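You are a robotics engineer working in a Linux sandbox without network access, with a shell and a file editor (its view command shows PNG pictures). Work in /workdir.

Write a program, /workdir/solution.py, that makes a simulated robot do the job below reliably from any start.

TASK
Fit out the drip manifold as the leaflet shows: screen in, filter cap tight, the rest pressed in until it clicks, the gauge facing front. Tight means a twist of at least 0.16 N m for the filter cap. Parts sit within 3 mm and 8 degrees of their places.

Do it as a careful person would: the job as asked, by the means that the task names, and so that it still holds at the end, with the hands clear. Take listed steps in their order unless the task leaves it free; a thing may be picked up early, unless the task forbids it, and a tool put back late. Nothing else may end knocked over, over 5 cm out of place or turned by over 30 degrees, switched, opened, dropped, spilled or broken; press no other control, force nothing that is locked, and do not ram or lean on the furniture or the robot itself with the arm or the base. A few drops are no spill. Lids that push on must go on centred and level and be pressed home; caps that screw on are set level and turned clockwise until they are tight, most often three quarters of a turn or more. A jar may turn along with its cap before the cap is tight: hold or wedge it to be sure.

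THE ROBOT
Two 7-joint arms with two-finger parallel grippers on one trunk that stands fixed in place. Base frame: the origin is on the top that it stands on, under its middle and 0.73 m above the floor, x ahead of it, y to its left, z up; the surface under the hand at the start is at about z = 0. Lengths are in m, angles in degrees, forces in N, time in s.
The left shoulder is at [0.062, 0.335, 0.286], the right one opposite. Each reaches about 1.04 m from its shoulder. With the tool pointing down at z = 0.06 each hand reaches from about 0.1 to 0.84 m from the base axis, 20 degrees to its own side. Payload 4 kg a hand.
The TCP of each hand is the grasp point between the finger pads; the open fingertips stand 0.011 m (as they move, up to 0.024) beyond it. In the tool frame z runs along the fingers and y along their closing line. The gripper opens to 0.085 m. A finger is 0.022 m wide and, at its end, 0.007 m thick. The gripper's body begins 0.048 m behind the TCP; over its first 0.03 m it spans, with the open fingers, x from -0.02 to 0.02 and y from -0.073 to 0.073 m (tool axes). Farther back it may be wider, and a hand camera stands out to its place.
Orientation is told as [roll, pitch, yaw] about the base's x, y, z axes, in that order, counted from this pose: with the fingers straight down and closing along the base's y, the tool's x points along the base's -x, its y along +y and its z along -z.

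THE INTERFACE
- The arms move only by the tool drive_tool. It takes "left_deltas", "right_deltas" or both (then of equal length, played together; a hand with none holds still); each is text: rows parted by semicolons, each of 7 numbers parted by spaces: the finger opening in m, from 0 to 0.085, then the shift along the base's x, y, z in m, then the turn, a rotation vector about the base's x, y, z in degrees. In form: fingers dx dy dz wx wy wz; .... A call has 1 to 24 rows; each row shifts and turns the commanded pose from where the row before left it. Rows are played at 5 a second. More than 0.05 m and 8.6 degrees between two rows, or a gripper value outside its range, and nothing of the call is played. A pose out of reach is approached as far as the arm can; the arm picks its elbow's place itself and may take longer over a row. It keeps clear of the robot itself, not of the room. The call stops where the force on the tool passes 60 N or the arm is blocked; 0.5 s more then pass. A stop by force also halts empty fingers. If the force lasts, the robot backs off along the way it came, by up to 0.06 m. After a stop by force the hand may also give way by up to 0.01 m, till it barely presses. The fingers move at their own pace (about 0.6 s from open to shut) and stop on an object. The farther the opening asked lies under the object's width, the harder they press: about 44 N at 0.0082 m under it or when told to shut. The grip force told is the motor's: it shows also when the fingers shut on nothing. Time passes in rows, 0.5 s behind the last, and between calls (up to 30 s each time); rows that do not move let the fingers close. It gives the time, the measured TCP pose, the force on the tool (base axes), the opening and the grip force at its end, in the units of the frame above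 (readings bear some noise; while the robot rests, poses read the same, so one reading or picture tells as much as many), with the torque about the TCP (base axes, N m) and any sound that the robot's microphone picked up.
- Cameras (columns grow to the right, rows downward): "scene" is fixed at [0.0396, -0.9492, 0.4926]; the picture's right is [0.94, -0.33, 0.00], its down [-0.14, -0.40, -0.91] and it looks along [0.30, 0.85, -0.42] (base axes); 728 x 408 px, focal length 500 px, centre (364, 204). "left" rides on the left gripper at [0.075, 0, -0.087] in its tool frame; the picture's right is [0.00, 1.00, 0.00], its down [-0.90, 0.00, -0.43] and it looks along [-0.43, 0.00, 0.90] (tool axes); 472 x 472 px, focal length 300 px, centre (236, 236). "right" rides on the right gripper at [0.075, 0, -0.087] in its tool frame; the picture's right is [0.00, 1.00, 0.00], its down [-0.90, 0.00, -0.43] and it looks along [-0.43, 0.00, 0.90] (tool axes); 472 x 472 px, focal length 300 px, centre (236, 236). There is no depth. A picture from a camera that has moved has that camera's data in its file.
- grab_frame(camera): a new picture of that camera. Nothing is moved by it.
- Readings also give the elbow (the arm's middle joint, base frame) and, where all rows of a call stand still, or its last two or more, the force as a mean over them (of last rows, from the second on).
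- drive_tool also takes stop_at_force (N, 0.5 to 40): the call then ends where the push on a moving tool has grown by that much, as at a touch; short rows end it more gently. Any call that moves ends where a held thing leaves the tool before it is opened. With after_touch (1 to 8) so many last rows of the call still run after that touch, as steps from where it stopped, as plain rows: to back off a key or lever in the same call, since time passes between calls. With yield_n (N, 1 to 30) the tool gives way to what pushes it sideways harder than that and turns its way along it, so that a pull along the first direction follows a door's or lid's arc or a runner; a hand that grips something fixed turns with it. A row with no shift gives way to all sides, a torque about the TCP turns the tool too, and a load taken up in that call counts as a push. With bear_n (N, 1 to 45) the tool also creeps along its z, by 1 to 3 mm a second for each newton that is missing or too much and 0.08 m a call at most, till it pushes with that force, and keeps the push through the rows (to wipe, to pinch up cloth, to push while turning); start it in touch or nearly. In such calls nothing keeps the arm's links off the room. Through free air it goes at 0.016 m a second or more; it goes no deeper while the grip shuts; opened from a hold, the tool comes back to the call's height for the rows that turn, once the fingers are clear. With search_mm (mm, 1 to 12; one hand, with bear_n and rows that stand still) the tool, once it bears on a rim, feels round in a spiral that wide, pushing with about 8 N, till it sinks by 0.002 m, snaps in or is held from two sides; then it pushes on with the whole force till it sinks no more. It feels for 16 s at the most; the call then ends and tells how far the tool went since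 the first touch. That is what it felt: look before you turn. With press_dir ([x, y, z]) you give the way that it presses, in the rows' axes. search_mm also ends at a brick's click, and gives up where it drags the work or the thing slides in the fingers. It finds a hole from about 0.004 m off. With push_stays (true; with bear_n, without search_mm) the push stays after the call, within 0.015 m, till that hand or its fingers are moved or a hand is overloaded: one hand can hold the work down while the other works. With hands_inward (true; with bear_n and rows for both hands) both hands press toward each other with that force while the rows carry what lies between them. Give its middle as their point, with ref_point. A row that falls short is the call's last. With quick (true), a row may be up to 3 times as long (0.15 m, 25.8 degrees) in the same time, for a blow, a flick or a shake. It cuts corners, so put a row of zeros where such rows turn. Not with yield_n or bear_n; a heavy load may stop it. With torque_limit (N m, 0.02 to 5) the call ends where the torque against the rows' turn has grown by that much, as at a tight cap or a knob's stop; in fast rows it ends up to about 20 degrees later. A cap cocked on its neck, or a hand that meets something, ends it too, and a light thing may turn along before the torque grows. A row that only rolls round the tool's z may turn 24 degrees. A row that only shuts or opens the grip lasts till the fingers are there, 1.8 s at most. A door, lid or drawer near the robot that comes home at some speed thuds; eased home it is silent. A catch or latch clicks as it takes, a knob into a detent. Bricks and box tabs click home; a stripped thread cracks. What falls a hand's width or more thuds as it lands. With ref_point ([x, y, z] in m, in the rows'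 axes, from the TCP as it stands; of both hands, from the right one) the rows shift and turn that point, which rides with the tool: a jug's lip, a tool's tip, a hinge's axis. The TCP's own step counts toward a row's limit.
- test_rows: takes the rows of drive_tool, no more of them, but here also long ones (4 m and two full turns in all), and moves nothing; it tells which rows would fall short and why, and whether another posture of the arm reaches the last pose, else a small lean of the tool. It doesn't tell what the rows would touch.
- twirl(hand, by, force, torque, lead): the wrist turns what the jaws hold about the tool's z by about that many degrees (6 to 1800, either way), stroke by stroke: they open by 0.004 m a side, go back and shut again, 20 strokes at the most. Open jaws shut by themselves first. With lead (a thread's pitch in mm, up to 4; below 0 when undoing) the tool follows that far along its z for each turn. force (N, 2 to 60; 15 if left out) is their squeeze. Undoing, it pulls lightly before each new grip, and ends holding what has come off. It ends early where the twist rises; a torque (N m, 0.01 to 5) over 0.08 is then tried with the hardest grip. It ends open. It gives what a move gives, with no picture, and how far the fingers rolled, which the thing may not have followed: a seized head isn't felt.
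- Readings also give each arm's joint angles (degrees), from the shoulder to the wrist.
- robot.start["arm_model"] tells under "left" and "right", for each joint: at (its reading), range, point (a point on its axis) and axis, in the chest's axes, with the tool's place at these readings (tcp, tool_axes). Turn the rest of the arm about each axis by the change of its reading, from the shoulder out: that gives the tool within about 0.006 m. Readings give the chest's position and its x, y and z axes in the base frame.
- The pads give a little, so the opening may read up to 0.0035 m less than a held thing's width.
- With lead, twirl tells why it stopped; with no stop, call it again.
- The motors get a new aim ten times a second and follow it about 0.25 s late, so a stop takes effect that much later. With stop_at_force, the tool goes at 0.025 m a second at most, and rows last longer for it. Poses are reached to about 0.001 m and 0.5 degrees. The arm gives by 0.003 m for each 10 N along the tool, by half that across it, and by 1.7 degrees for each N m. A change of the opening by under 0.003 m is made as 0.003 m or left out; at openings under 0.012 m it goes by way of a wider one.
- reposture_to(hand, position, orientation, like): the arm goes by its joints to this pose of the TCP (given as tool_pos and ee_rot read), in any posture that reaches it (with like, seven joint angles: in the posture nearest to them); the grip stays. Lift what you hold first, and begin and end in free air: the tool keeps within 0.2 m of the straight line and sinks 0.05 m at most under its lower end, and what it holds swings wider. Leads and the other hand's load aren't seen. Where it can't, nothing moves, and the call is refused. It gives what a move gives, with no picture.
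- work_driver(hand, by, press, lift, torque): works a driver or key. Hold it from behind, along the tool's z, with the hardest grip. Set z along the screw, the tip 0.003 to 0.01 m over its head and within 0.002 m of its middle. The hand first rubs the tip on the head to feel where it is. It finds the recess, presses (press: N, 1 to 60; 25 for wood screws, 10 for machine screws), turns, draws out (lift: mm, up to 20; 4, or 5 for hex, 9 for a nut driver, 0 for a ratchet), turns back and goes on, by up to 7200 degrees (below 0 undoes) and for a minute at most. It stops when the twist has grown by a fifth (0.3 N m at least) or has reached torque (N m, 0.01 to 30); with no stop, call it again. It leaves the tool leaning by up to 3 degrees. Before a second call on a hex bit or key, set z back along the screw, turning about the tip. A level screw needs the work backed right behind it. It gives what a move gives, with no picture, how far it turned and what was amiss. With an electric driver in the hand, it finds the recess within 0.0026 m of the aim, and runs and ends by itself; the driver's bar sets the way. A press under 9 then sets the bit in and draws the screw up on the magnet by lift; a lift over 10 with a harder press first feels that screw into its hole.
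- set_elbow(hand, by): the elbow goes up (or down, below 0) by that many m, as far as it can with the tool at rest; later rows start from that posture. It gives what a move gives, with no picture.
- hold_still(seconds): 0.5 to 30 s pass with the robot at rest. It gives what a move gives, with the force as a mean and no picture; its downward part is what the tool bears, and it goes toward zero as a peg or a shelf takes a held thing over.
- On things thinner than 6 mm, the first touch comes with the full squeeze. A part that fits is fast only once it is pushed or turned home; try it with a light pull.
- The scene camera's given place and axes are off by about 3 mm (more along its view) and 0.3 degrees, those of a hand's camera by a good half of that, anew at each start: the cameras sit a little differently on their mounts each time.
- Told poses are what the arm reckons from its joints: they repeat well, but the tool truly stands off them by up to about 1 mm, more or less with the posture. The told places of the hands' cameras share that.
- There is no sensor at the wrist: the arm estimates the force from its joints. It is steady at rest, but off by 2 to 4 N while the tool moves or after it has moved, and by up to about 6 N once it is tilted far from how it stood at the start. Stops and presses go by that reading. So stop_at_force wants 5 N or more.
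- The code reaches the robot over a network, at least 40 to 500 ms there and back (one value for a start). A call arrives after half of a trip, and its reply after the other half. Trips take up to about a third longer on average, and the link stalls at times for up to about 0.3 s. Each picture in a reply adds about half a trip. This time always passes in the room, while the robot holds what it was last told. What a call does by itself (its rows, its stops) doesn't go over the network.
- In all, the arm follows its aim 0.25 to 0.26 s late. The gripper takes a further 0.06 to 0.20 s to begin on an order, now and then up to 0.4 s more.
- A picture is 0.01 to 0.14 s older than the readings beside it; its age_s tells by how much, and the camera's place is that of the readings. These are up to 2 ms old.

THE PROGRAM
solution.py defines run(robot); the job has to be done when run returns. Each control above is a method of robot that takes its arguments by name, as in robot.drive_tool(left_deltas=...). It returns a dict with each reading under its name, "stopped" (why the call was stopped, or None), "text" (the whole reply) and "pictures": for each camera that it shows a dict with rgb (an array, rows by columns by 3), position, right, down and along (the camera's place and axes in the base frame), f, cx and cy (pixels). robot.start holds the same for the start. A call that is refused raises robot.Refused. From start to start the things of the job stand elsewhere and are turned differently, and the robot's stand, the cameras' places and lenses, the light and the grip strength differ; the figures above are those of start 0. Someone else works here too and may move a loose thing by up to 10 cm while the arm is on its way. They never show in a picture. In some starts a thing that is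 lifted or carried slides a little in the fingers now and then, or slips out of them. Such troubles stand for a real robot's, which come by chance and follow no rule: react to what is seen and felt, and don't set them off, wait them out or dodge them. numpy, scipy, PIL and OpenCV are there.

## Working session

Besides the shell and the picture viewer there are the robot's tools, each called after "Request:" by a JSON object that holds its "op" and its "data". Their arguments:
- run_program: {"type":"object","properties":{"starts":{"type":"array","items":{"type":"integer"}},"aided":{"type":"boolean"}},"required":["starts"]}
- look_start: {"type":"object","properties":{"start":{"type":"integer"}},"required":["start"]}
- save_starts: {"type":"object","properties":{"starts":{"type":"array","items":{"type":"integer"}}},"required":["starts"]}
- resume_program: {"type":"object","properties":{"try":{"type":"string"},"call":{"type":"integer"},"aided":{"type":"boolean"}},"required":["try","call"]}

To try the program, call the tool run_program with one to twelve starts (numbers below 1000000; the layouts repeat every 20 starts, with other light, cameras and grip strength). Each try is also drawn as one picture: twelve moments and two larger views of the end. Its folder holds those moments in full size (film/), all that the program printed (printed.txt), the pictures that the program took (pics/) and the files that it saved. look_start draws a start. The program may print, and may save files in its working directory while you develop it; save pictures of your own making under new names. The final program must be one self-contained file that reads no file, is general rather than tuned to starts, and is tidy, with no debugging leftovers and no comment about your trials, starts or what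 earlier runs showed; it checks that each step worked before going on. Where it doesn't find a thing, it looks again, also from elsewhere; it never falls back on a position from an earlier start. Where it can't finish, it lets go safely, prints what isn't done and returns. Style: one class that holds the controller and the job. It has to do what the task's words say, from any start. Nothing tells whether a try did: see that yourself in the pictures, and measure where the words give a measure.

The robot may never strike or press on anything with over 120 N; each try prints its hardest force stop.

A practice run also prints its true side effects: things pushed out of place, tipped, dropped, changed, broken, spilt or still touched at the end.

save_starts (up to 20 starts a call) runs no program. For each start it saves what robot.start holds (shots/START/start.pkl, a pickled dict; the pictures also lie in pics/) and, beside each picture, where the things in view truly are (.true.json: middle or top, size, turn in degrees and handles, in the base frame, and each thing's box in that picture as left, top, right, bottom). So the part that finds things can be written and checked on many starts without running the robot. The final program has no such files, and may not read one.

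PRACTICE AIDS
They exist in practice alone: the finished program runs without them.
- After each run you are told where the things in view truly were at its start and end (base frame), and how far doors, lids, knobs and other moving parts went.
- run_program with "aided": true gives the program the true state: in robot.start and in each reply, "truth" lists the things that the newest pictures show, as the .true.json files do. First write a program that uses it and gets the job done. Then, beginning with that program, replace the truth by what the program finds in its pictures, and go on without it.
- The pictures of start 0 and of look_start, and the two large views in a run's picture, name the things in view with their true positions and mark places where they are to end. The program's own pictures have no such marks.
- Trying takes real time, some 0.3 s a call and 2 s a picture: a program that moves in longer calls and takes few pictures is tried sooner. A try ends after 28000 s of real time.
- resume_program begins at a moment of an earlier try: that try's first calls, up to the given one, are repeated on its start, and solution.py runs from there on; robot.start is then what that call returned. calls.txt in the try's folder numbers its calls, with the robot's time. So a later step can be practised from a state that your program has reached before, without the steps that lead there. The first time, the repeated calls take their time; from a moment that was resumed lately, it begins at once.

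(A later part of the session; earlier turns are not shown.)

Request:
{"op": "run_program", "data": {"starts": [1,4,8,10,11,13], "aided": true}}

```text
start 1: the program ran to its end; ended at 842 s after 397 calls; force stops 0; side effects: pressed on side light with the arm or base; picture: runs/022_start1/film.png
truly, at the start (base frame, m): drip manifold middle [0.325, -0.07, 0.043], turned -90.0 degrees; filter screen middle [0.408, 0.296, 0.04], turned 149.0 degrees; filter cap middle [0.271, 0.296, 0.025], turned 96.0 degrees; valve handle middle [0.214, 0.191, 0.017], turned -77.0 degrees; pressure gauge middle [0.395, 0.19, 0.045], turned -90.0 degrees; blue dripper middle [0.319, -0.365, 0.019], turned -65.0 degrees; green dripper middle [0.219, -0.142, 0.018], turned 103.0 degrees; black stopper middle [0.485, -0.352, 0.017], turned -29.0 degrees; yellow dripper middle [0.275, -0.419, 0.03], turned -90.0 degrees; yellow dripper middle [0.398, -0.431, 0.018], turned -15.0 degrees; blue dripper middle [0.195, -0.463, 0.01], turned 94.0 degrees; green dripper middle [0.431, -0.274, 0.018], turned 41.0 degrees; black stopper middle [0.275, -0.372, 0.026], turned -90.0 degrees; manifold leaflet middle [0.648, -0.07, 0.138], turned -90.0 degrees; blue cloth middle [0.289, -0.589, 0.017], its own corners [[0.275, -0.584, 0.001], [0.342, -0.605, 0.001], [0.406, -0.556, 0.001], [0.214, -0.534, 0.001]], 28% lying open; manifold work board middle [0.375, -0.07, 0.012], turned -90.0 degrees
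truly, at the end (base frame, m): drip manifold middle [0.325, -0.07, 0.043], turned -90.0 degrees; filter cap middle [0.325, 0.008, 0.083], turned -115.0 degrees; pressure gauge middle [0.325, -0.058, 0.088], turned -90.0 degrees; blue dripper middle [0.29, -0.132, 0.074], turned -91.0 degrees; green dripper middle [0.36, -0.208, 0.074], turned -44.0 degrees; black stopper middle [0.29, -0.208, 0.07], turned 149.0 degrees; yellow dripper middle [0.36, -0.132, 0.074], turned 24.0 degrees; yellow dripper middle [0.29, -0.246, 0.074], turned -45.0 degrees; blue dripper middle [0.36, -0.17, 0.074], turned 46.0 degrees; green dripper middle [0.29, -0.17, 0.074], turned -90.0 degrees; black stopper middle [0.36, -0.246, 0.07], turned -45.0 degrees; manifold work board middle [0.375, -0.07, 0.012], turned -90.0 degrees; blue cloth middle [0.289, -0.589, 0.017], its own corners [[0.275, -0.584, 0.001], [0.342, -0.605, 0.001], [0.406, -0.556, 0.001], [0.214, -0.534, 0.001]], 28% lying open; manifold leaflet middle [0.648, -0.07, 0.138], turned -90.0 degrees
Setback: the left hand did not arrive: stopped in row 19 (left hand): the arm was blocked (upper arm on something outside); the commanded pose is now the measured one.
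While recovering: the left hand did not arrive: stopped in row 1 (left hand): the arm was blocked (upper arm on something outside); the commanded pose is now the measured one.
The manifold is fitted out.

start 4: the program ran to its end; ended at 1372 s after 653 calls; force stops 0; side effects: none; picture: runs/022_start4/film.png
truly, at the start (base frame, m): drip manifold middle [0.275, 0.03, 0.043], turned -90.0 degrees; filter screen middle [0.354, 0.36, 0.04], turned -100.0 degrees; filter cap middle [0.245, 0.363, 0.025], turned -114.0 degrees; valve handle middle [0.169, 0.254, 0.017], turned -143.0 degrees; pressure gauge middle [0.345, 0.29, 0.045], turned -90.0 degrees; blue dripper middle [0.407, -0.253, 0.019], turned 55.0 degrees; green dripper middle [0.129, -0.144, 0.01], turned -164.0 degrees; black stopper middle [0.374, -0.298, 0.017], turned 0.0 degrees; yellow dripper middle [0.254, -0.315, 0.019], turned 54.0 degrees; yellow dripper middle [0.383, -0.193, 0.019], turned 30.0 degrees; blue dripper middle [0.126, -0.091, 0.01], turned -28.0 degrees; green dripper middle [0.364, -0.363, 0.019], turned 19.0 degrees; black stopper middle [0.166, -0.003, 0.017], turned 57.0 degrees; manifold leaflet middle [0.608, 0.031, 0.138], turned -90.0 degrees; manifold work board middle [0.325, 0.03, 0.012], turned -90.0 degrees
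truly, at the end (base frame, m): drip manifold middle [0.274, 0.031, 0.043], turned -90.0 degrees; filter cap middle [0.273, 0.109, 0.083], turned 62.0 degrees; valve handle middle [0.273, 0.171, 0.073], turned -91.0 degrees; pressure gauge middle [0.274, 0.043, 0.088], turned -90.0 degrees; blue dripper middle [0.239, -0.031, 0.074], turned 30.0 degrees; green dripper middle [0.31, -0.107, 0.074], turned 30.0 degrees; black stopper middle [0.31, -0.145, 0.07], turned 30.0 degrees; yellow dripper middle [0.24, -0.145, 0.074], turned -136.0 degrees; yellow dripper middle [0.309, -0.031, 0.074], turned 135.0 degrees; blue dripper middle [0.309, -0.069, 0.074], turned -90.0 degrees; green dripper middle [0.239, -0.069, 0.074], turned -61.0 degrees; black stopper middle [0.165, -0.001, 0.017], turned 119.0 degrees; manifold work board middle [0.325, 0.03, 0.012], turned -90.0 degrees; blue cloth middle [0.239, -0.489, 0.017], its own corners [[0.225, -0.484, 0.001], [0.292, -0.505, 0.001], [0.356, -0.456, 0.001], [0.164, -0.434, 0.001]], 28% lying open; manifold leaflet middle [0.608, 0.031, 0.138], turned -90.0 degrees
Setback: the cap did not settle on its neck.
Setback: the blue is no longer where it was.
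Setback: a place is out of reach.
Setback: a place is out of reach.
Setback: a place is out of reach.
Setback: a place is out of reach.
Setback: a place is out of reach.
Setback: a place is out of reach.
Setback: a place is out of reach.
Setback: a place is out of reach.
Setback: a place is out of reach.
Setback: a place is out of reach.
Setback: a place is out of reach.
Setback: a place is out of reach.
Setback: a place is out of reach.
Setback: a place is out of reach.
Setback: a place is out of reach.
Setback: a place is out of reach.
Setback: a place is out of reach.
Setback: a place is out of reach.
Setback: a place is out of reach.
Setback: a place is out of reach.
Setback: a place is out of reach.
Setback: a place is out of reach.
Setback: a place is out of reach.
Setback: a place is out of reach.
Setback: a place is out of reach.
Setback: a place is out of reach.
Setback: a place is out of reach.
Setback: a place is out of reach.
Setback: a place is out of reach.
Setback: a place is out of reach.
Setback: a place is out of reach.
Setback: a place is out of reach.
Setback: a place is out of reach.
Setback: a place is out of reach.
Setback: a place is out of reach.
Setback: a place is out of reach.
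Setback: a place is out of reach.
Setback: a place is out of reach.
Setback: a place is out of reach.
Setback: a place is out of reach.
Setback: a place is out of reach.
Setback: a place is out of reach.
Not done: stopper at (138, -35)

start 8: the program ran to its end; ended at 1458 s after 729 calls; force stops 0; side effects: none; picture: runs/022_start8/film.png
truly, at the start (base frame, m): drip manifold middle [0.325, -0.02, 0.043], turned -90.0 degrees; filter screen middle [0.395, 0.33, 0.04], turned -90.0 degrees; filter cap middle [0.297, 0.341, 0.025], turned -2.0 degrees; valve handle middle [0.214, 0.287, 0.017], turned -53.0 degrees; pressure gauge middle [0.395, 0.24, 0.045], turned -90.0 degrees; blue dripper middle [0.32, -0.381, 0.019], turned -43.0 degrees; green dripper middle [0.178, -0.167, 0.01], turned 41.0 degrees; black stopper middle [0.457, -0.241, 0.017], turned 77.0 degrees; yellow dripper middle [0.275, -0.369, 0.03], turned -90.0 degrees; yellow dripper middle [0.419, -0.229, 0.019], turned -16.0 degrees; blue dripper middle [0.275, -0.416, 0.03], turned -90.0 degrees; green dripper middle [0.414, -0.361, 0.019], turned 47.0 degrees; black stopper middle [0.231, -0.118, 0.017], turned -60.0 degrees; manifold leaflet middle [0.648, -0.02, 0.138], turned -90.0 degrees; manifold work board middle [0.375, -0.02, 0.012], turned -90.0 degrees; blue cloth middle [0.289, -0.539, 0.017], its own corners [[0.275, -0.534, 0.001], [0.342, -0.555, 0.001], [0.406, -0.506, 0.001], [0.214, -0.484, 0.001]], 28% lying open
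truly, at the end (base frame, m): drip manifold middle [0.325, -0.02, 0.043], turned -90.0 degrees; filter cap middle [0.325, 0.058, 0.083], turned 62.0 degrees; valve handle middle [0.325, 0.12, 0.073], turned 90.0 degrees; pressure gauge middle [0.325, -0.008, 0.088], turned -90.0 degrees; blue dripper middle [0.29, -0.082, 0.074], turned 60.0 degrees; green dripper middle [0.403, 0.582, 0.009], turned 129.0 degrees; black stopper middle [0.36, -0.196, 0.07], turned -75.0 degrees; yellow dripper middle [0.36, -0.082, 0.074], turned 16.0 degrees; yellow dripper middle [0.29, -0.196, 0.074], turned 119.0 degrees; blue dripper middle [0.36, -0.12, 0.074], turned -153.0 degrees; green dripper middle [0.36, -0.158, 0.074], turned -13.0 degrees; black stopper middle [0.29, -0.158, 0.07], turned 30.0 degrees; blue cloth middle [0.289, -0.539, 0.017], its own corners [[0.275, -0.534, 0.001], [0.342, -0.555, 0.001], [0.406, -0.506, 0.001], [0.214, -0.484, 0.001]], 28% lying open
Setback: the green is no longer where it was.
Setback: the green is no longer where it was.
Setback: the green is no longer where it was.
Setback: the green is no longer where it was.
While searching: the right hand did not arrive: there is no clear way.
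Setback: the green cannot be grasped where it is.
Setback: the green cannot be grasped where it is.
Setback: the green cannot be grasped where it is.
Not done: green at (100, -35)

start 10: the program ran to its end; ended at 1761 s after 850 calls; force stops 0; side effects: none; picture: runs/022_start10/film.png
truly, at the start (base frame, m): drip manifold middle [0.275, 0.13, 0.043], turned -90.0 degrees; filter screen middle [0.363, 0.503, 0.04], turned -163.0 degrees; filter cap middle [0.225, 0.485, 0.025], turned -157.0 degrees; valve handle middle [0.178, 0.366, 0.017], turned -134.0 degrees; pressure gauge middle [0.345, 0.39, 0.045], turned -90.0 degrees; blue dripper middle [0.269, -0.204, 0.018], turned -40.0 degrees; green dripper middle [0.157, -0.06, 0.018], turned 128.0 degrees; black stopper middle [0.396, -0.095, 0.017], turned 108.0 degrees; yellow dripper middle [0.225, -0.219, 0.03], turned -90.0 degrees; yellow dripper middle [0.392, -0.165, 0.018], turned 86.0 degrees; blue dripper middle [0.261, -0.122, 0.018], turned -9.0 degrees; green dripper middle [0.41, -0.239, 0.018], turned 110.0 degrees; black stopper middle [0.167, 0.085, 0.017], turned -56.0 degrees; manifold leaflet middle [0.598, 0.13, 0.138], turned -90.0 degrees; manifold work board middle [0.325, 0.13, 0.012], turned -90.0 degrees
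truly, at the end (base frame, m): drip manifold middle [0.288, 0.14, 0.043], turned -94.0 degrees; filter cap middle [0.294, 0.218, 0.088], turned 117.0 degrees; valve handle middle [0.425, 0.171, 0.019], turned -120.0 degrees; pressure gauge middle [0.289, 0.152, 0.088], turned -94.0 degrees; blue dripper middle [0.249, 0.081, 0.074], turned -109.0 degrees; green dripper middle [0.314, 0.0, 0.074], turned -47.0 degrees; black stopper middle [0.311, -0.037, 0.07], turned -67.0 degrees; yellow dripper middle [0.319, 0.076, 0.074], turned 152.0 degrees; yellow dripper middle [0.241, -0.033, 0.074], turned 25.0 degrees; blue dripper middle [0.316, 0.038, 0.074], turned -124.0 degrees; green dripper middle [0.247, 0.043, 0.074], turned -109.0 degrees; black stopper middle [0.244, 0.005, 0.07], turned -49.0 degrees; blue cloth middle [0.239, -0.389, 0.017], its own corners [[0.225, -0.384, 0.001], [0.292, -0.405, 0.001], [0.356, -0.356, 0.001], [0.164, -0.334, 0.001]], 28% lying open
Setback: the cap cannot be grasped where it is.
Setback: the handle slipped out of the fingers.
Setback: the handle is no longer where it was.
Setback: a place is out of reach.
Setback: no loose handle is seen.
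Setback: the cap did not come tight at its seat.
While recovering: -0.006 is not a number from 0 to 0.085.
While recovering: -0.006 is not a number from 0 to 0.085.
While recovering: -0.006 is not a number from 0 to 0.085.
While searching: the cap slipped out of the fingers.
While searching: the left hand did not arrive: there is no clear way.
Setback: no loose cap is seen.
Setback: the manifold is not where it was.
CUT

start 11: the program ran to its end; ended at 1006 s after 439 calls; force stops 0; side effects: none; picture: runs/022_start11/film.png
truly, at the start (base frame, m): drip manifold middle [0.275, 0.08, 0.043], turned -90.0 degrees; filter screen middle [0.345, 0.43, 0.04], turned -90.0 degrees; filter cap middle [0.235, 0.43, 0.025], turned -90.0 degrees; pressure gauge middle [0.345, 0.34, 0.045], turned -90.0 degrees; blue dripper middle [0.37, -0.284, 0.018], turned -24.0 degrees; black stopper middle [0.411, -0.242, 0.017], turned 77.0 degrees; yellow dripper middle [0.166, -0.329, 0.018], turned 16.0 degrees; yellow dripper middle [0.271, -0.142, 0.018], turned 92.0 degrees; blue dripper middle [0.254, -0.308, 0.02], turned 28.0 degrees; green dripper middle [0.267, -0.259, 0.018], turned 148.0 degrees; black stopper middle [0.253, -0.181, 0.017], turned 121.0 degrees; manifold leaflet middle [0.602, 0.052, 0.138], turned -89.0 degrees; manifold work board middle [0.325, 0.08, 0.012], turned -90.0 degrees
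truly, at the end (base frame, m): drip manifold middle [0.275, 0.08, 0.043], turned -90.0 degrees; filter cap middle [0.275, 0.158, 0.083], turned 57.0 degrees; pressure gauge middle [0.275, 0.092, 0.088], turned -90.0 degrees; blue dripper middle [0.31, -0.02, 0.074], turned -90.0 degrees; green dripper middle [0.31, -0.058, 0.074], turned 138.0 degrees; black stopper middle [0.31, -0.096, 0.07], turned 29.0 degrees; yellow dripper middle [0.31, 0.018, 0.074], turned -60.0 degrees; yellow dripper middle [0.24, -0.096, 0.074], turned 0.0 degrees; blue dripper middle [0.24, 0.018, 0.074], turned -31.0 degrees; green dripper middle [0.24, -0.02, 0.074], turned 60.0 degrees; black stopper middle [0.24, -0.058, 0.07], turned 0.0 degrees; manifold work board middle [0.325, 0.08, 0.012], turned -90.0 degrees; blue cloth middle [0.239, -0.439, 0.017], its own corners [[0.225, -0.434, 0.001], [0.292, -0.455, 0.001], [0.356, -0.406, 0.001], [0.164, -0.384, 0.001]], 28% lying open; manifold leaflet middle [0.602, 0.052, 0.138], turned -89.0 degrees
The manifold is fitted out.

start 13: the program ran to its end; ended at 1338 s after 599 calls; force stops 0; side effects: none; picture: runs/022_start13/film.png
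truly, at the start (base frame, m): drip manifold middle [0.325, 0.08, 0.043], turned -90.0 degrees; filter screen middle [0.395, 0.43, 0.04], turned -90.0 degrees; filter cap middle [0.285, 0.43, 0.025], turned -90.0 degrees; pressure gauge middle [0.373, 0.383, 0.018], turned 151.0 degrees; blue dripper middle [0.321, -0.253, 0.018], turned -19.0 degrees; green dripper middle [0.177, -0.111, 0.01], turned 162.0 degrees; black stopper middle [0.402, -0.174, 0.017], turned -79.0 degrees; yellow dripper middle [0.275, -0.269, 0.03], turned -90.0 degrees; yellow dripper middle [0.3, -0.199, 0.018], turned -20.0 degrees; blue dripper middle [0.317, -0.315, 0.018], turned -43.0 degrees; green dripper middle [0.431, -0.125, 0.018], turned 33.0 degrees; black stopper middle [0.275, -0.222, 0.026], turned -90.0 degrees; manifold leaflet middle [0.652, 0.064, 0.138], turned -89.0 degrees; manifold work board middle [0.375, 0.08, 0.012], turned -90.0 degrees; blue cloth middle [0.289, -0.439, 0.017], its own corners [[0.275, -0.434, 0.001], [0.342, -0.455, 0.001], [0.406, -0.406, 0.001], [0.214, -0.384, 0.001]], 28% lying open
truly, at the end (base frame, m): drip manifold middle [0.326, 0.08, 0.043], turned -90.0 degrees; filter cap middle [0.326, 0.158, 0.083], turned 90.0 degrees; pressure gauge middle [0.326, 0.092, 0.088], turned -89.0 degrees; blue dripper middle [0.291, 0.018, 0.074], turned 0.0 degrees; green dripper middle [0.565, -0.165, 0.009], turned 28.0 degrees; black stopper middle [0.29, -0.058, 0.07], turned -1.0 degrees; yellow dripper middle [0.361, 0.018, 0.074], turned -90.0 degrees; yellow dripper middle [0.29, -0.096, 0.074], turned 180.0 degrees; blue dripper middle [0.36, -0.02, 0.074], turned -165.0 degrees; green dripper middle [0.36, -0.058, 0.074],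 turned -13.0 degrees; black stopper middle [0.36, -0.096, 0.07], turned -72.0 degrees; manifold leaflet middle [0.652, 0.064, 0.138], turned -89.0 degrees; manifold work board middle [0.375, 0.08, 0.012], turned -90.0 degrees; blue cloth middle [0.289, -0.439, 0.017], its own corners [[0.275, -0.434, 0.001], [0.342, -0.455, 0.001], [0.406, -0.406, 0.001], [0.214, -0.384, 0.001]], 28% lying open
Setback: the green slipped out of the fingers.
Setback: the green cannot be grasped where it is.
Setback: the green cannot be grasped where it is.
Setback: the green cannot be grasped where it is.
Not done: green at (100, -35)
```

```bash
cd /workdir; ls; ls runs | tail -20; wc -l dev/src/*.py
```

```text
dev
pics
runs
shots
solution.py
start0
tmp
018_start3
018_start43
018_start7
019_start0
019_start2
019_start3
019_start5
020_start1
020_start20
020_start4
020_start6
020_start7
020_start9
021_start7
022_start1
022_start10
022_start11
022_start13
022_start4
022_start8
  107 dev/src/a_geometry.py
   99 dev/src/b_models.py
   74 dev/src/c_arm.py
  358 dev/src/d_vision.py
  135 dev/src/e_plan.py
  703 dev/src/f_job.py
 1476 total
```

```bash
cd /workdir; cat dev/src/a_geometry.py dev/src/b_models.py dev/src/c_arm.py
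```

```text
"""Fits out the drip manifold as its leaflet shows.

Lengths are in mm and angles in degrees; metres appear only in the calls to the robot.
Things are found by fitting models made of convex solids to the hand cameras' pictures.
"""
from functools import lru_cache
from itertools import product
from types import SimpleNamespace as Bag

import cv2
import numpy as np
from scipy.spatial import ConvexHull
from scipy.spatial.transform import Rotation

X, Y, UP = np.eye(3)
DOWN = np.diag([-1., 1., -1.])


# ---------------------------------------------------------------- geometry

def unit(vector):
    return vector / np.linalg.norm(vector, axis=-1, keepdims=True)


def turn(vector):
    return Rotation.from_rotvec(vector, degrees=True).as_matrix()


def about(axis, angle):
    return turn(np.multiply.outer(angle, axis))


def turn_vector(matrix):
    return Rotation.from_matrix(matrix).as_rotvec(degrees=True)


def frame(rotation=np.eye(3), position=(0, 0, 0)):
    """One or many 4 x 4 poses."""
    pose = np.zeros(np.broadcast_shapes(np.shape(rotation)[:-2], np.shape(position)[:-1]) + (4, 4))
    pose[..., :3, :3], pose[..., :3, 3], pose[..., 3, 3] = rotation, position, 1
    return pose


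def shifted(pose, shift):
    return frame(pose[..., :3, :3], pose[..., :3, 3] + shift)


def carry(pose, points):
    return points @ np.swapaxes(pose[..., :3, :3], -1, -2) + pose[..., None, :3, 3]


def gap(a, b):
    """Distance and angle between two poses."""
    return np.linalg.norm(a[:3, 3] - b[:3, 3]), np.linalg.norm(turn_vector(a[:3, :3] @ b[:3, :3].T))


def close(a, b, distance, angle):
    return np.less(gap(a, b), (distance, angle)).all()


def solid(tone, points):
    points = np.array(points, float)
    return Bag(tone=tone, points=points, planes=np.unique(ConvexHull(points).equations.round(6), axis=0))


def block(tone, x, y, z):
    return solid(tone, list(product(x, y, z)))


def rounded(tone, x, y, z, radius):
    """A block with rounded edges."""
    corners, signs = np.array(list(product(*(np.array([x, y, z]) + (radius, -radius))))), np.array(list(product((-1, 1), repeat=3)))
    return solid(tone, np.vstack([corners + radius * signs * way for way in unit(np.vstack([np.eye(3), 1 - np.eye(3)]))]))


def turned(tone, profile, at=(0, 0), axis='z', sides=24):
    """A solid of revolution from (height, radius) pairs."""
    ring = np.arange(sides) * 2 * np.pi / sides
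    points = np.array([(at[0] + r * np.cos(a), at[1] + r * np.sin(a), h) for h, r in profile for a in ring])
    return solid(tone, points[:, {'x': [2, 0, 1], 'y': [0, 2, 1], 'z': [0, 1, 2]}[axis]])


def rod(tone, span, radius, at=(0, 0), axis='z', sides=24):
    return turned(tone, [(h, radius) for h in span], at, axis, sides)


def bore(top, radius, at):
    return rod('hole', (top, top + .1), radius, at, sides=16)


def placed(solids, pose):
    inverse = np.linalg.inv(pose)
    clouds = [carry(pose, s.points) for s in solids]
    return [Bag(tone=s.tone, points=c, planes=s.planes @ inverse, top=round(c[:, 2].max())) for s, c in zip(solids, clouds)]


def skin(solids, step):
    """Points on the solids' faces, about a step apart."""
    points = []
    for s in solids:
        for a, b, c in s.points[ConvexHull(s.points).simplices]:
            n = int(max(np.linalg.norm([a - b, b - c, c - a], axis=1)) / step * 2) + 1
            points += [a + (b - a) * i / n + (c - a) * j / n for i in range(n + 1) for j in range(n + 1 - i)]
    points = np.vstack([s.points for s in solids] + [points])
    return points[np.unique((points / step).round(), axis=0, return_index=True)[1]]


# ---------------------------------------------------------------- the things of the job

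COLOURS = dict(black=(50, 48, 48), grey=(82, 82, 82), plate=(164, 164, 164), white=(205, 202, 195),
               orange=(205, 110, 60), red=(200, 50, 42), blue=(60, 100, 190), green=(45, 140, 60),
               yellow=(205, 155, 35), mesh=(140, 140, 140), wood=(165, 133, 95), hole=(25, 25, 25),
               mat=(126, 142, 141))

MAT_TOP, RACK_TOP, PORT_TOP, TALLEST_PART = 9, 24, 67, 78
RACK_HOLES = list(product((-100, -20), (-255.5, -302.5, -349.5, -396.5)))
BOARD = ([block('mat', (-170, 170), (-430, 430), (0, MAT_TOP)), block('wood', (0, 40), (230, 290), (MAT_TOP, RACK_TOP))]
         + [block('wood', (x - 14, x + 14), (-411, -241), (MAT_TOP, RACK_TOP)) for x in (-100, -20)]
         + [bore(RACK_TOP, 3.5, at) for at in RACK_HOLES])

# The bench round the board, in the board's frame: wall, window, cloth, and the leaflet's slope in steps.
BENCH = ([block('', (370, 600), (-900, 900), (0, 900)), block('', (-700, 600), (612, 1000), (0, 900)),
          block('', (-190, 55), (-600, -445), (0, 22)), block('', (-170, 40), (-600, -470), (0, 60))]
         + [block('', (181 + z * .57, 370), (-290, 290), (0, z + 5)) for z in range(0, 45, 5)]
         + [block('', (178 + z * .57, 370), (-290, 290), (0, z + 15)) for z in range(45, 280, 15)])
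LEAFLET = solid('', [(x, y, z) for y in (-280, 280) for x, z in ((205, 0), (360, 0), (360, 280), (340, 280))])
MAT, TABLE = np.array([170, 430]), np.array([[-425, -600], [375, 600]])

# What the hands keep out of until the board has been seen, in the base frame.
UNEXPLORED = [block('', (100, 700), (-700, 700), (0, 110)), block('', (620, 900), (-900, 900), (0, 900)),
              block('', (-400, 900), (520, 1000), (0, 900))]

# The manifold's x runs from the inlet to the outlets, its y to its back; z counts from the table.
PORTS = [(x, y) for y in (35, -35) for x in (62, 100, 138, 176)]
MANIFOLD = ([block('plate', (-199.6, 199.2), (-64.3, 64.3), (17.8, 18.3)),
             rod('orange', (-200, -178), 7.8, (0, 44), 'x', 16),
             rod('grey', (-178, 38), 11.35, (0, 44), 'x', 16),
             rod('grey', (-46, 46), 12.9, (30, 44), 'y', 16),
             rod('grey', (-156, -124), 14.3, (0, 44), 'x', 16),
             rod('grey', (50, 64), 9, (-140, 0), sides=16),
             block('yellow', (-144.5, -135.5), (-2.45, 2.45), (64, 74)),
             rod('grey', (18.5, 67.6), 23.8, (-78, 0)), rod('grey', (67.6, 76.3), 21.2, (-78, 0)), bore(76.3, 16.4, (-78, 0)),
             rod('yellow', (53, 68), 9, (-12, 0), sides=16), bore(68, 5.6, (-12, 0))]
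            + [rod('grey', span, radius, (y, 44), 'x', 16)
               for y in (35, -35) for span, radius in (((38, 186), 11.35), ((186, 198), 13.4))]
            + [rod('white', (54, PORT_TOP), 7.75, at, sides=16) for at in PORTS]
            + [bore(PORT_TOP, 3.2, at) for at in PORTS])
BRACKETS = [block('', (x - 4, x + 4), (y - 14, y + 14), (18, 44)) for x, y in [(-166, 0), *product((81, 157), (35, -35))]]

UPRIGHT, LYING, LYING_OVER, INVERTED = about(X, [0., 90., -90., 180.])


def part(solids, key, rests, spins, holds, seat, racked=None):
    """A kind of part, with its z pointing up when it is fitted.

    key: the solid by whose colour it is spotted; rests: (turn, height of the middle) as it may stand or lie;
    spins: how many turns about z leave it alike; holds: (closing axis, z of the grip point, how far the fingertips
    reach past it, use); seat: the height of its middle when fitted, and where it first meets the manifold;
    racked: the height of its middle where it may stand in a hole of the board.
    """
    return Bag(solids=solids, key=solids[key], rests=rests, spins=frame(about(UP, np.arange(spins) * 360. / spins)),
               round=spins > 2, barbed=spins > 2 and racked is not None, holds=holds, seat=seat[0], entry=seat[1], racked=racked,
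               points=np.vstack([s.points for s in solids]))


def skew_holds(z, depth):
    """Holds for getting a small lying part out of a tight spot."""
    return [(about(X, angle) @ Y, z, depth, 'shift' if angle == 90 else 'free') for angle in range(-75, 91, 15) if angle]


def dripper(colour):
    return part([turned('black', [(-17, 1.8), (-15, 2.8), (-7, 2.8)], sides=12), rod('black', (-7, -2), 9.4),
                 turned(colour, [(-2, 9.5), (7.3, 9.5), (9.3, 7.5)]), turned(colour, [(9.3, 3), (14, 3), (17, 1.9)], sides=12)],
                2, [(LYING, 9.5)], 24, [(Y, 3, 7.5, 'fit')] + skew_holds(0, 6.5), (74, 84), 30)


KINDS = {
    'screen': part([rod('red', (-31, -23), 15), rod('mesh', (-23, 23), 14.5),
                    turned('red', [(23, 15.1), (29.5, 15.1), (31, 13.6)])],
                   2, [(UPRIGHT, 31), (LYING, 15)], 24, [(Y, 26, 7, 'fit'), (Y, 10, 11, 'shift')], (60, 107.3)),
    'cap': part([turned('black', [(-16, 26.1), (11.7, 26.2), (14, 24.5), (16, 15)])],
                0, [(UPRIGHT, 16), (LYING, 26)], 24, [(Y, 2, 7, 'screw'), (Y, 0, 11, 'shift')], (83, 91)),
    'handle': part([block('red', (-8.5, 8.5), (-7.4, 7.4), (-10, 2.5)), rounded('red', (-8.6, 8.6), (-7.4, 7.4), (2, 8.6), 1.8),
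                    rounded('red', (-26, 26), (-3, 3), (-6.8, 10), 2.1)],
                   0, [(UPRIGHT, 10), (LYING, 7.5)], 2,
                   [(Y, -1, 6, 'fit'), (X, 6, 6, 'shift'), (UP, 0, 6.2, 'shift')]
                   + [(about(Y, angle) @ UP, 0, 6.2, 'free') for angle in (-30, -15, 15, 30)], (74, 84)),
    'gauge': part([turned('black', [(-8.9, 20.9), (6.5, 20.9), (8.9, 19.2)], (0, 10.9), 'y'), rod('white', (-9, -8.9), 18.7, (0, 10.9), 'y'),
                   rod('yellow', (-15, -9), 4.3, sides=12), rod('yellow', (-21, -15), 6.8, sides=12),
                   turned('yellow', [(-32, 2.7), (-30, 3.6), (-21, 3.6)], sides=12)],
                  0, [(LYING, 9), (LYING_OVER, 9)], 1,
                  [(Y, 14, 10, 'fit'), (X, 11, 7.3, 'fit'), (UP, 0, 6, 'shift')]
                  + [(about(Y, angle) @ X, 11, 7, 'free') for angle in (-50, -25, 25, 50)], (88, 100), 45),
    'blue': dripper('blue'), 'green': dripper('green'), 'yellow': dripper('yellow'),
    'stopper': part([turned('black', [(-12.5, 1.8), (-10.5, 2.8), (-2.3, 2.8)], sides=12),
                     turned('black', [(-2.3, 8.15), (9.3, 8.15), (12.5, 6.3)])],
                    1, [(LYING, 8), (INVERTED, 12.5)], 24,
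                    [(Y, 7.5, 6.3, 'fit'), (Y, 4, 6.3, 'shift')] + skew_holds(3, 5.8), (69.5, 79.5), 26),
}

DRIPPERS = 'yellow', 'blue', 'green'

# The leaflet's steps: the parts of each and their places on the manifold. The gauge's dial looks along -y, to the front.
STEPS = [[('screen', (-78, 0))], [('cap', (-78, 0))], [('handle', (-140, 0))], [('gauge', (-12, 0))],
         list(zip(('yellow', 'blue', 'green', 'stopper'), PORTS[:4])), list(zip(('blue', 'green', 'stopper', 'yellow'), PORTS[4:]))]
SEATS = [seat for step in STEPS for seat in step]

# ---------------------------------------------------------------- the robot

UPPER_ARM, FOREARM, HAND = 420.9, 314.3, 309.5
SHOULDER = {'left': np.array([60, 330, 285.8]), 'right': np.array([60, -330, 285.8])}
SIDE, OTHER = {'left': 1, 'right': -1}, {'left': 'right', 'right': 'left'}
OPEN, SHUT = 85, 3
LENS, GAZE = np.array([75, 0, -87]), np.array([-.431, 0, .902])
TRUNK = [block('', (-100, 90), (-60, 60), (0, 900))] + [rod('', (0, 900), 50, at[:2]) for at in SHOULDER.values()]

# Azimuth toward the arm's own side, shoulder, elbow and the wrist's three joints: limits, and the easy range.
LIMITS = np.array([[-110, 8, 25, -135, -110, -152], [125, 100, 141, 135, 110, 152]])
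EASY = np.array([[-80, 14, 50, -90, 12, -125], [100, 85, 130, 90, 98, 125]])


def postures(hand, poses):
    """The joint angles for tool poses with the elbow up, for both ways that the wrist may bend."""
    wrist = poses[..., :3, 3] - HAND * poses[..., :3, 2] - SHOULDER[hand]
    reach = np.linalg.norm(wrist, axis=-1)
    elbow = np.arccos(np.clip((reach ** 2 - UPPER_ARM ** 2 - FOREARM ** 2) / (2 * UPPER_ARM * FOREARM), -1, 1))
    shoulder = np.arccos(wrist[..., 2] / reach) - np.arctan2(FOREARM * np.sin(elbow), UPPER_ARM + FOREARM * np.cos(elbow))
    azimuth = np.arctan2(wrist[..., 1], wrist[..., 0])
    m = about(Y, -np.degrees(shoulder + elbow)) @ about(UP, -np.degrees(azimuth)) @ poses[..., :3, :3] @ about(UP, 180)
    return np.degrees([np.stack([azimuth * SIDE[hand], shoulder, elbow, np.arctan2(way * m[..., 1, 2], way * m[..., 0, 2]),
                                 way * np.arccos(np.clip(m[..., 2, 2], -1, 1)),
                                 np.arctan2(way * m[..., 2, 1], -way * m[..., 2, 0])], -1) for way in (1, -1)])


def arm_at(hand, joints):
    """The elbow's place and the tool's pose for joint angles."""
    azimuth, shoulder, elbow, roll, bend, spin = joints.T
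    upper = about(UP, azimuth * SIDE[hand]) @ about(Y, shoulder)
    fore = upper @ about(Y, elbow)
    tool = fore @ about(UP, roll) @ about(Y, bend) @ about(UP, spin + 180)
    joint = SHOULDER[hand] + UPPER_ARM * upper[..., 2]
    return joint, frame(tool, joint + FOREARM * fore[..., 2] + HAND * tool[..., 2])


def distance_to_arm(hand, pose, others):
    """How far the other hand, at each of some poses, keeps from the middle line of an arm with its tool at a pose."""
    elbow, wrist = arm_at(hand, postures(hand, pose)[0])[0], pose[:3, 3] - HAND * pose[:3, 2]
    arm = np.vstack([np.linspace(a, b, 4) for a, b in ((elbow, SHOULDER[hand]), (elbow, wrist), (wrist, pose[:3, 3]))])
    return np.linalg.norm(carry(others, np.outer((-100, -200, -HAND), UP))[:, :, None] - arm, axis=-1).min((1, 2))


def strain(joints):
    """0 for an easy posture, about 1 more for each joint at its limit, infinite beyond."""
    excess = np.maximum(((joints[..., None, :] - EASY) / (LIMITS - EASY)).max(-2), 0)
    singular = (abs(joints[..., 4]) < 12) & (abs(joints[..., 3]) > 25)
    return np.where((excess.max(-1) > 1) | singular, np.inf, excess.sum(-1) + .3 * (joints[..., 4] < 0))


def fingertip(opening):
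    """How far the fingertips stand beyond the TCP."""
    return 24.3 - 57.15 + np.sqrt(57.15 ** 2 - (opening / 2 - 5.6) ** 2)


def gripper(opening):
    """The gripper's solids in the tool frame: fingers, their links, and the body with the camera."""
    tip, inner = fingertip(opening), opening / 2

    def pair(half, outline):
        return [solid('black', [(x, side * y, z) for x in (-half, half) for y, z in outline]) for side in (-1, 1)]

    fingers = (pair(11, list(product((inner, inner + 7), (tip - 38, tip))))
               + pair(7, [(inner + 7, tip - 5), (inner + 13, tip - 8), (inner + 15, tip - 38), (inner + 7, tip - 38)]))
    links = (pair(13.5, [(inner + 4, tip - 34), (inner + 16, tip - 32), (inner + 33, tip - 42), (63 + opening / 7, -75), (38, -95)])
             + pair(19.5, [(inner + 2, tip - 44), (inner + 19, tip - 44), (24, -70), (6, -60)]))
    body = [block('black', (-20, 20), (-40, 40), (-98, -52)), rod('', (-230, -92), 38, sides=12),
            block('', (-56, -30), (-20, 20), (-120, -82)), block('', (62, 100), (-22, 22), (-116, -82)),
            block('', (36, 88), (-45, 45), (-165, -142)), rod('', (-360, -230), 50, sides=12)]
    return fingers, links, body
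```

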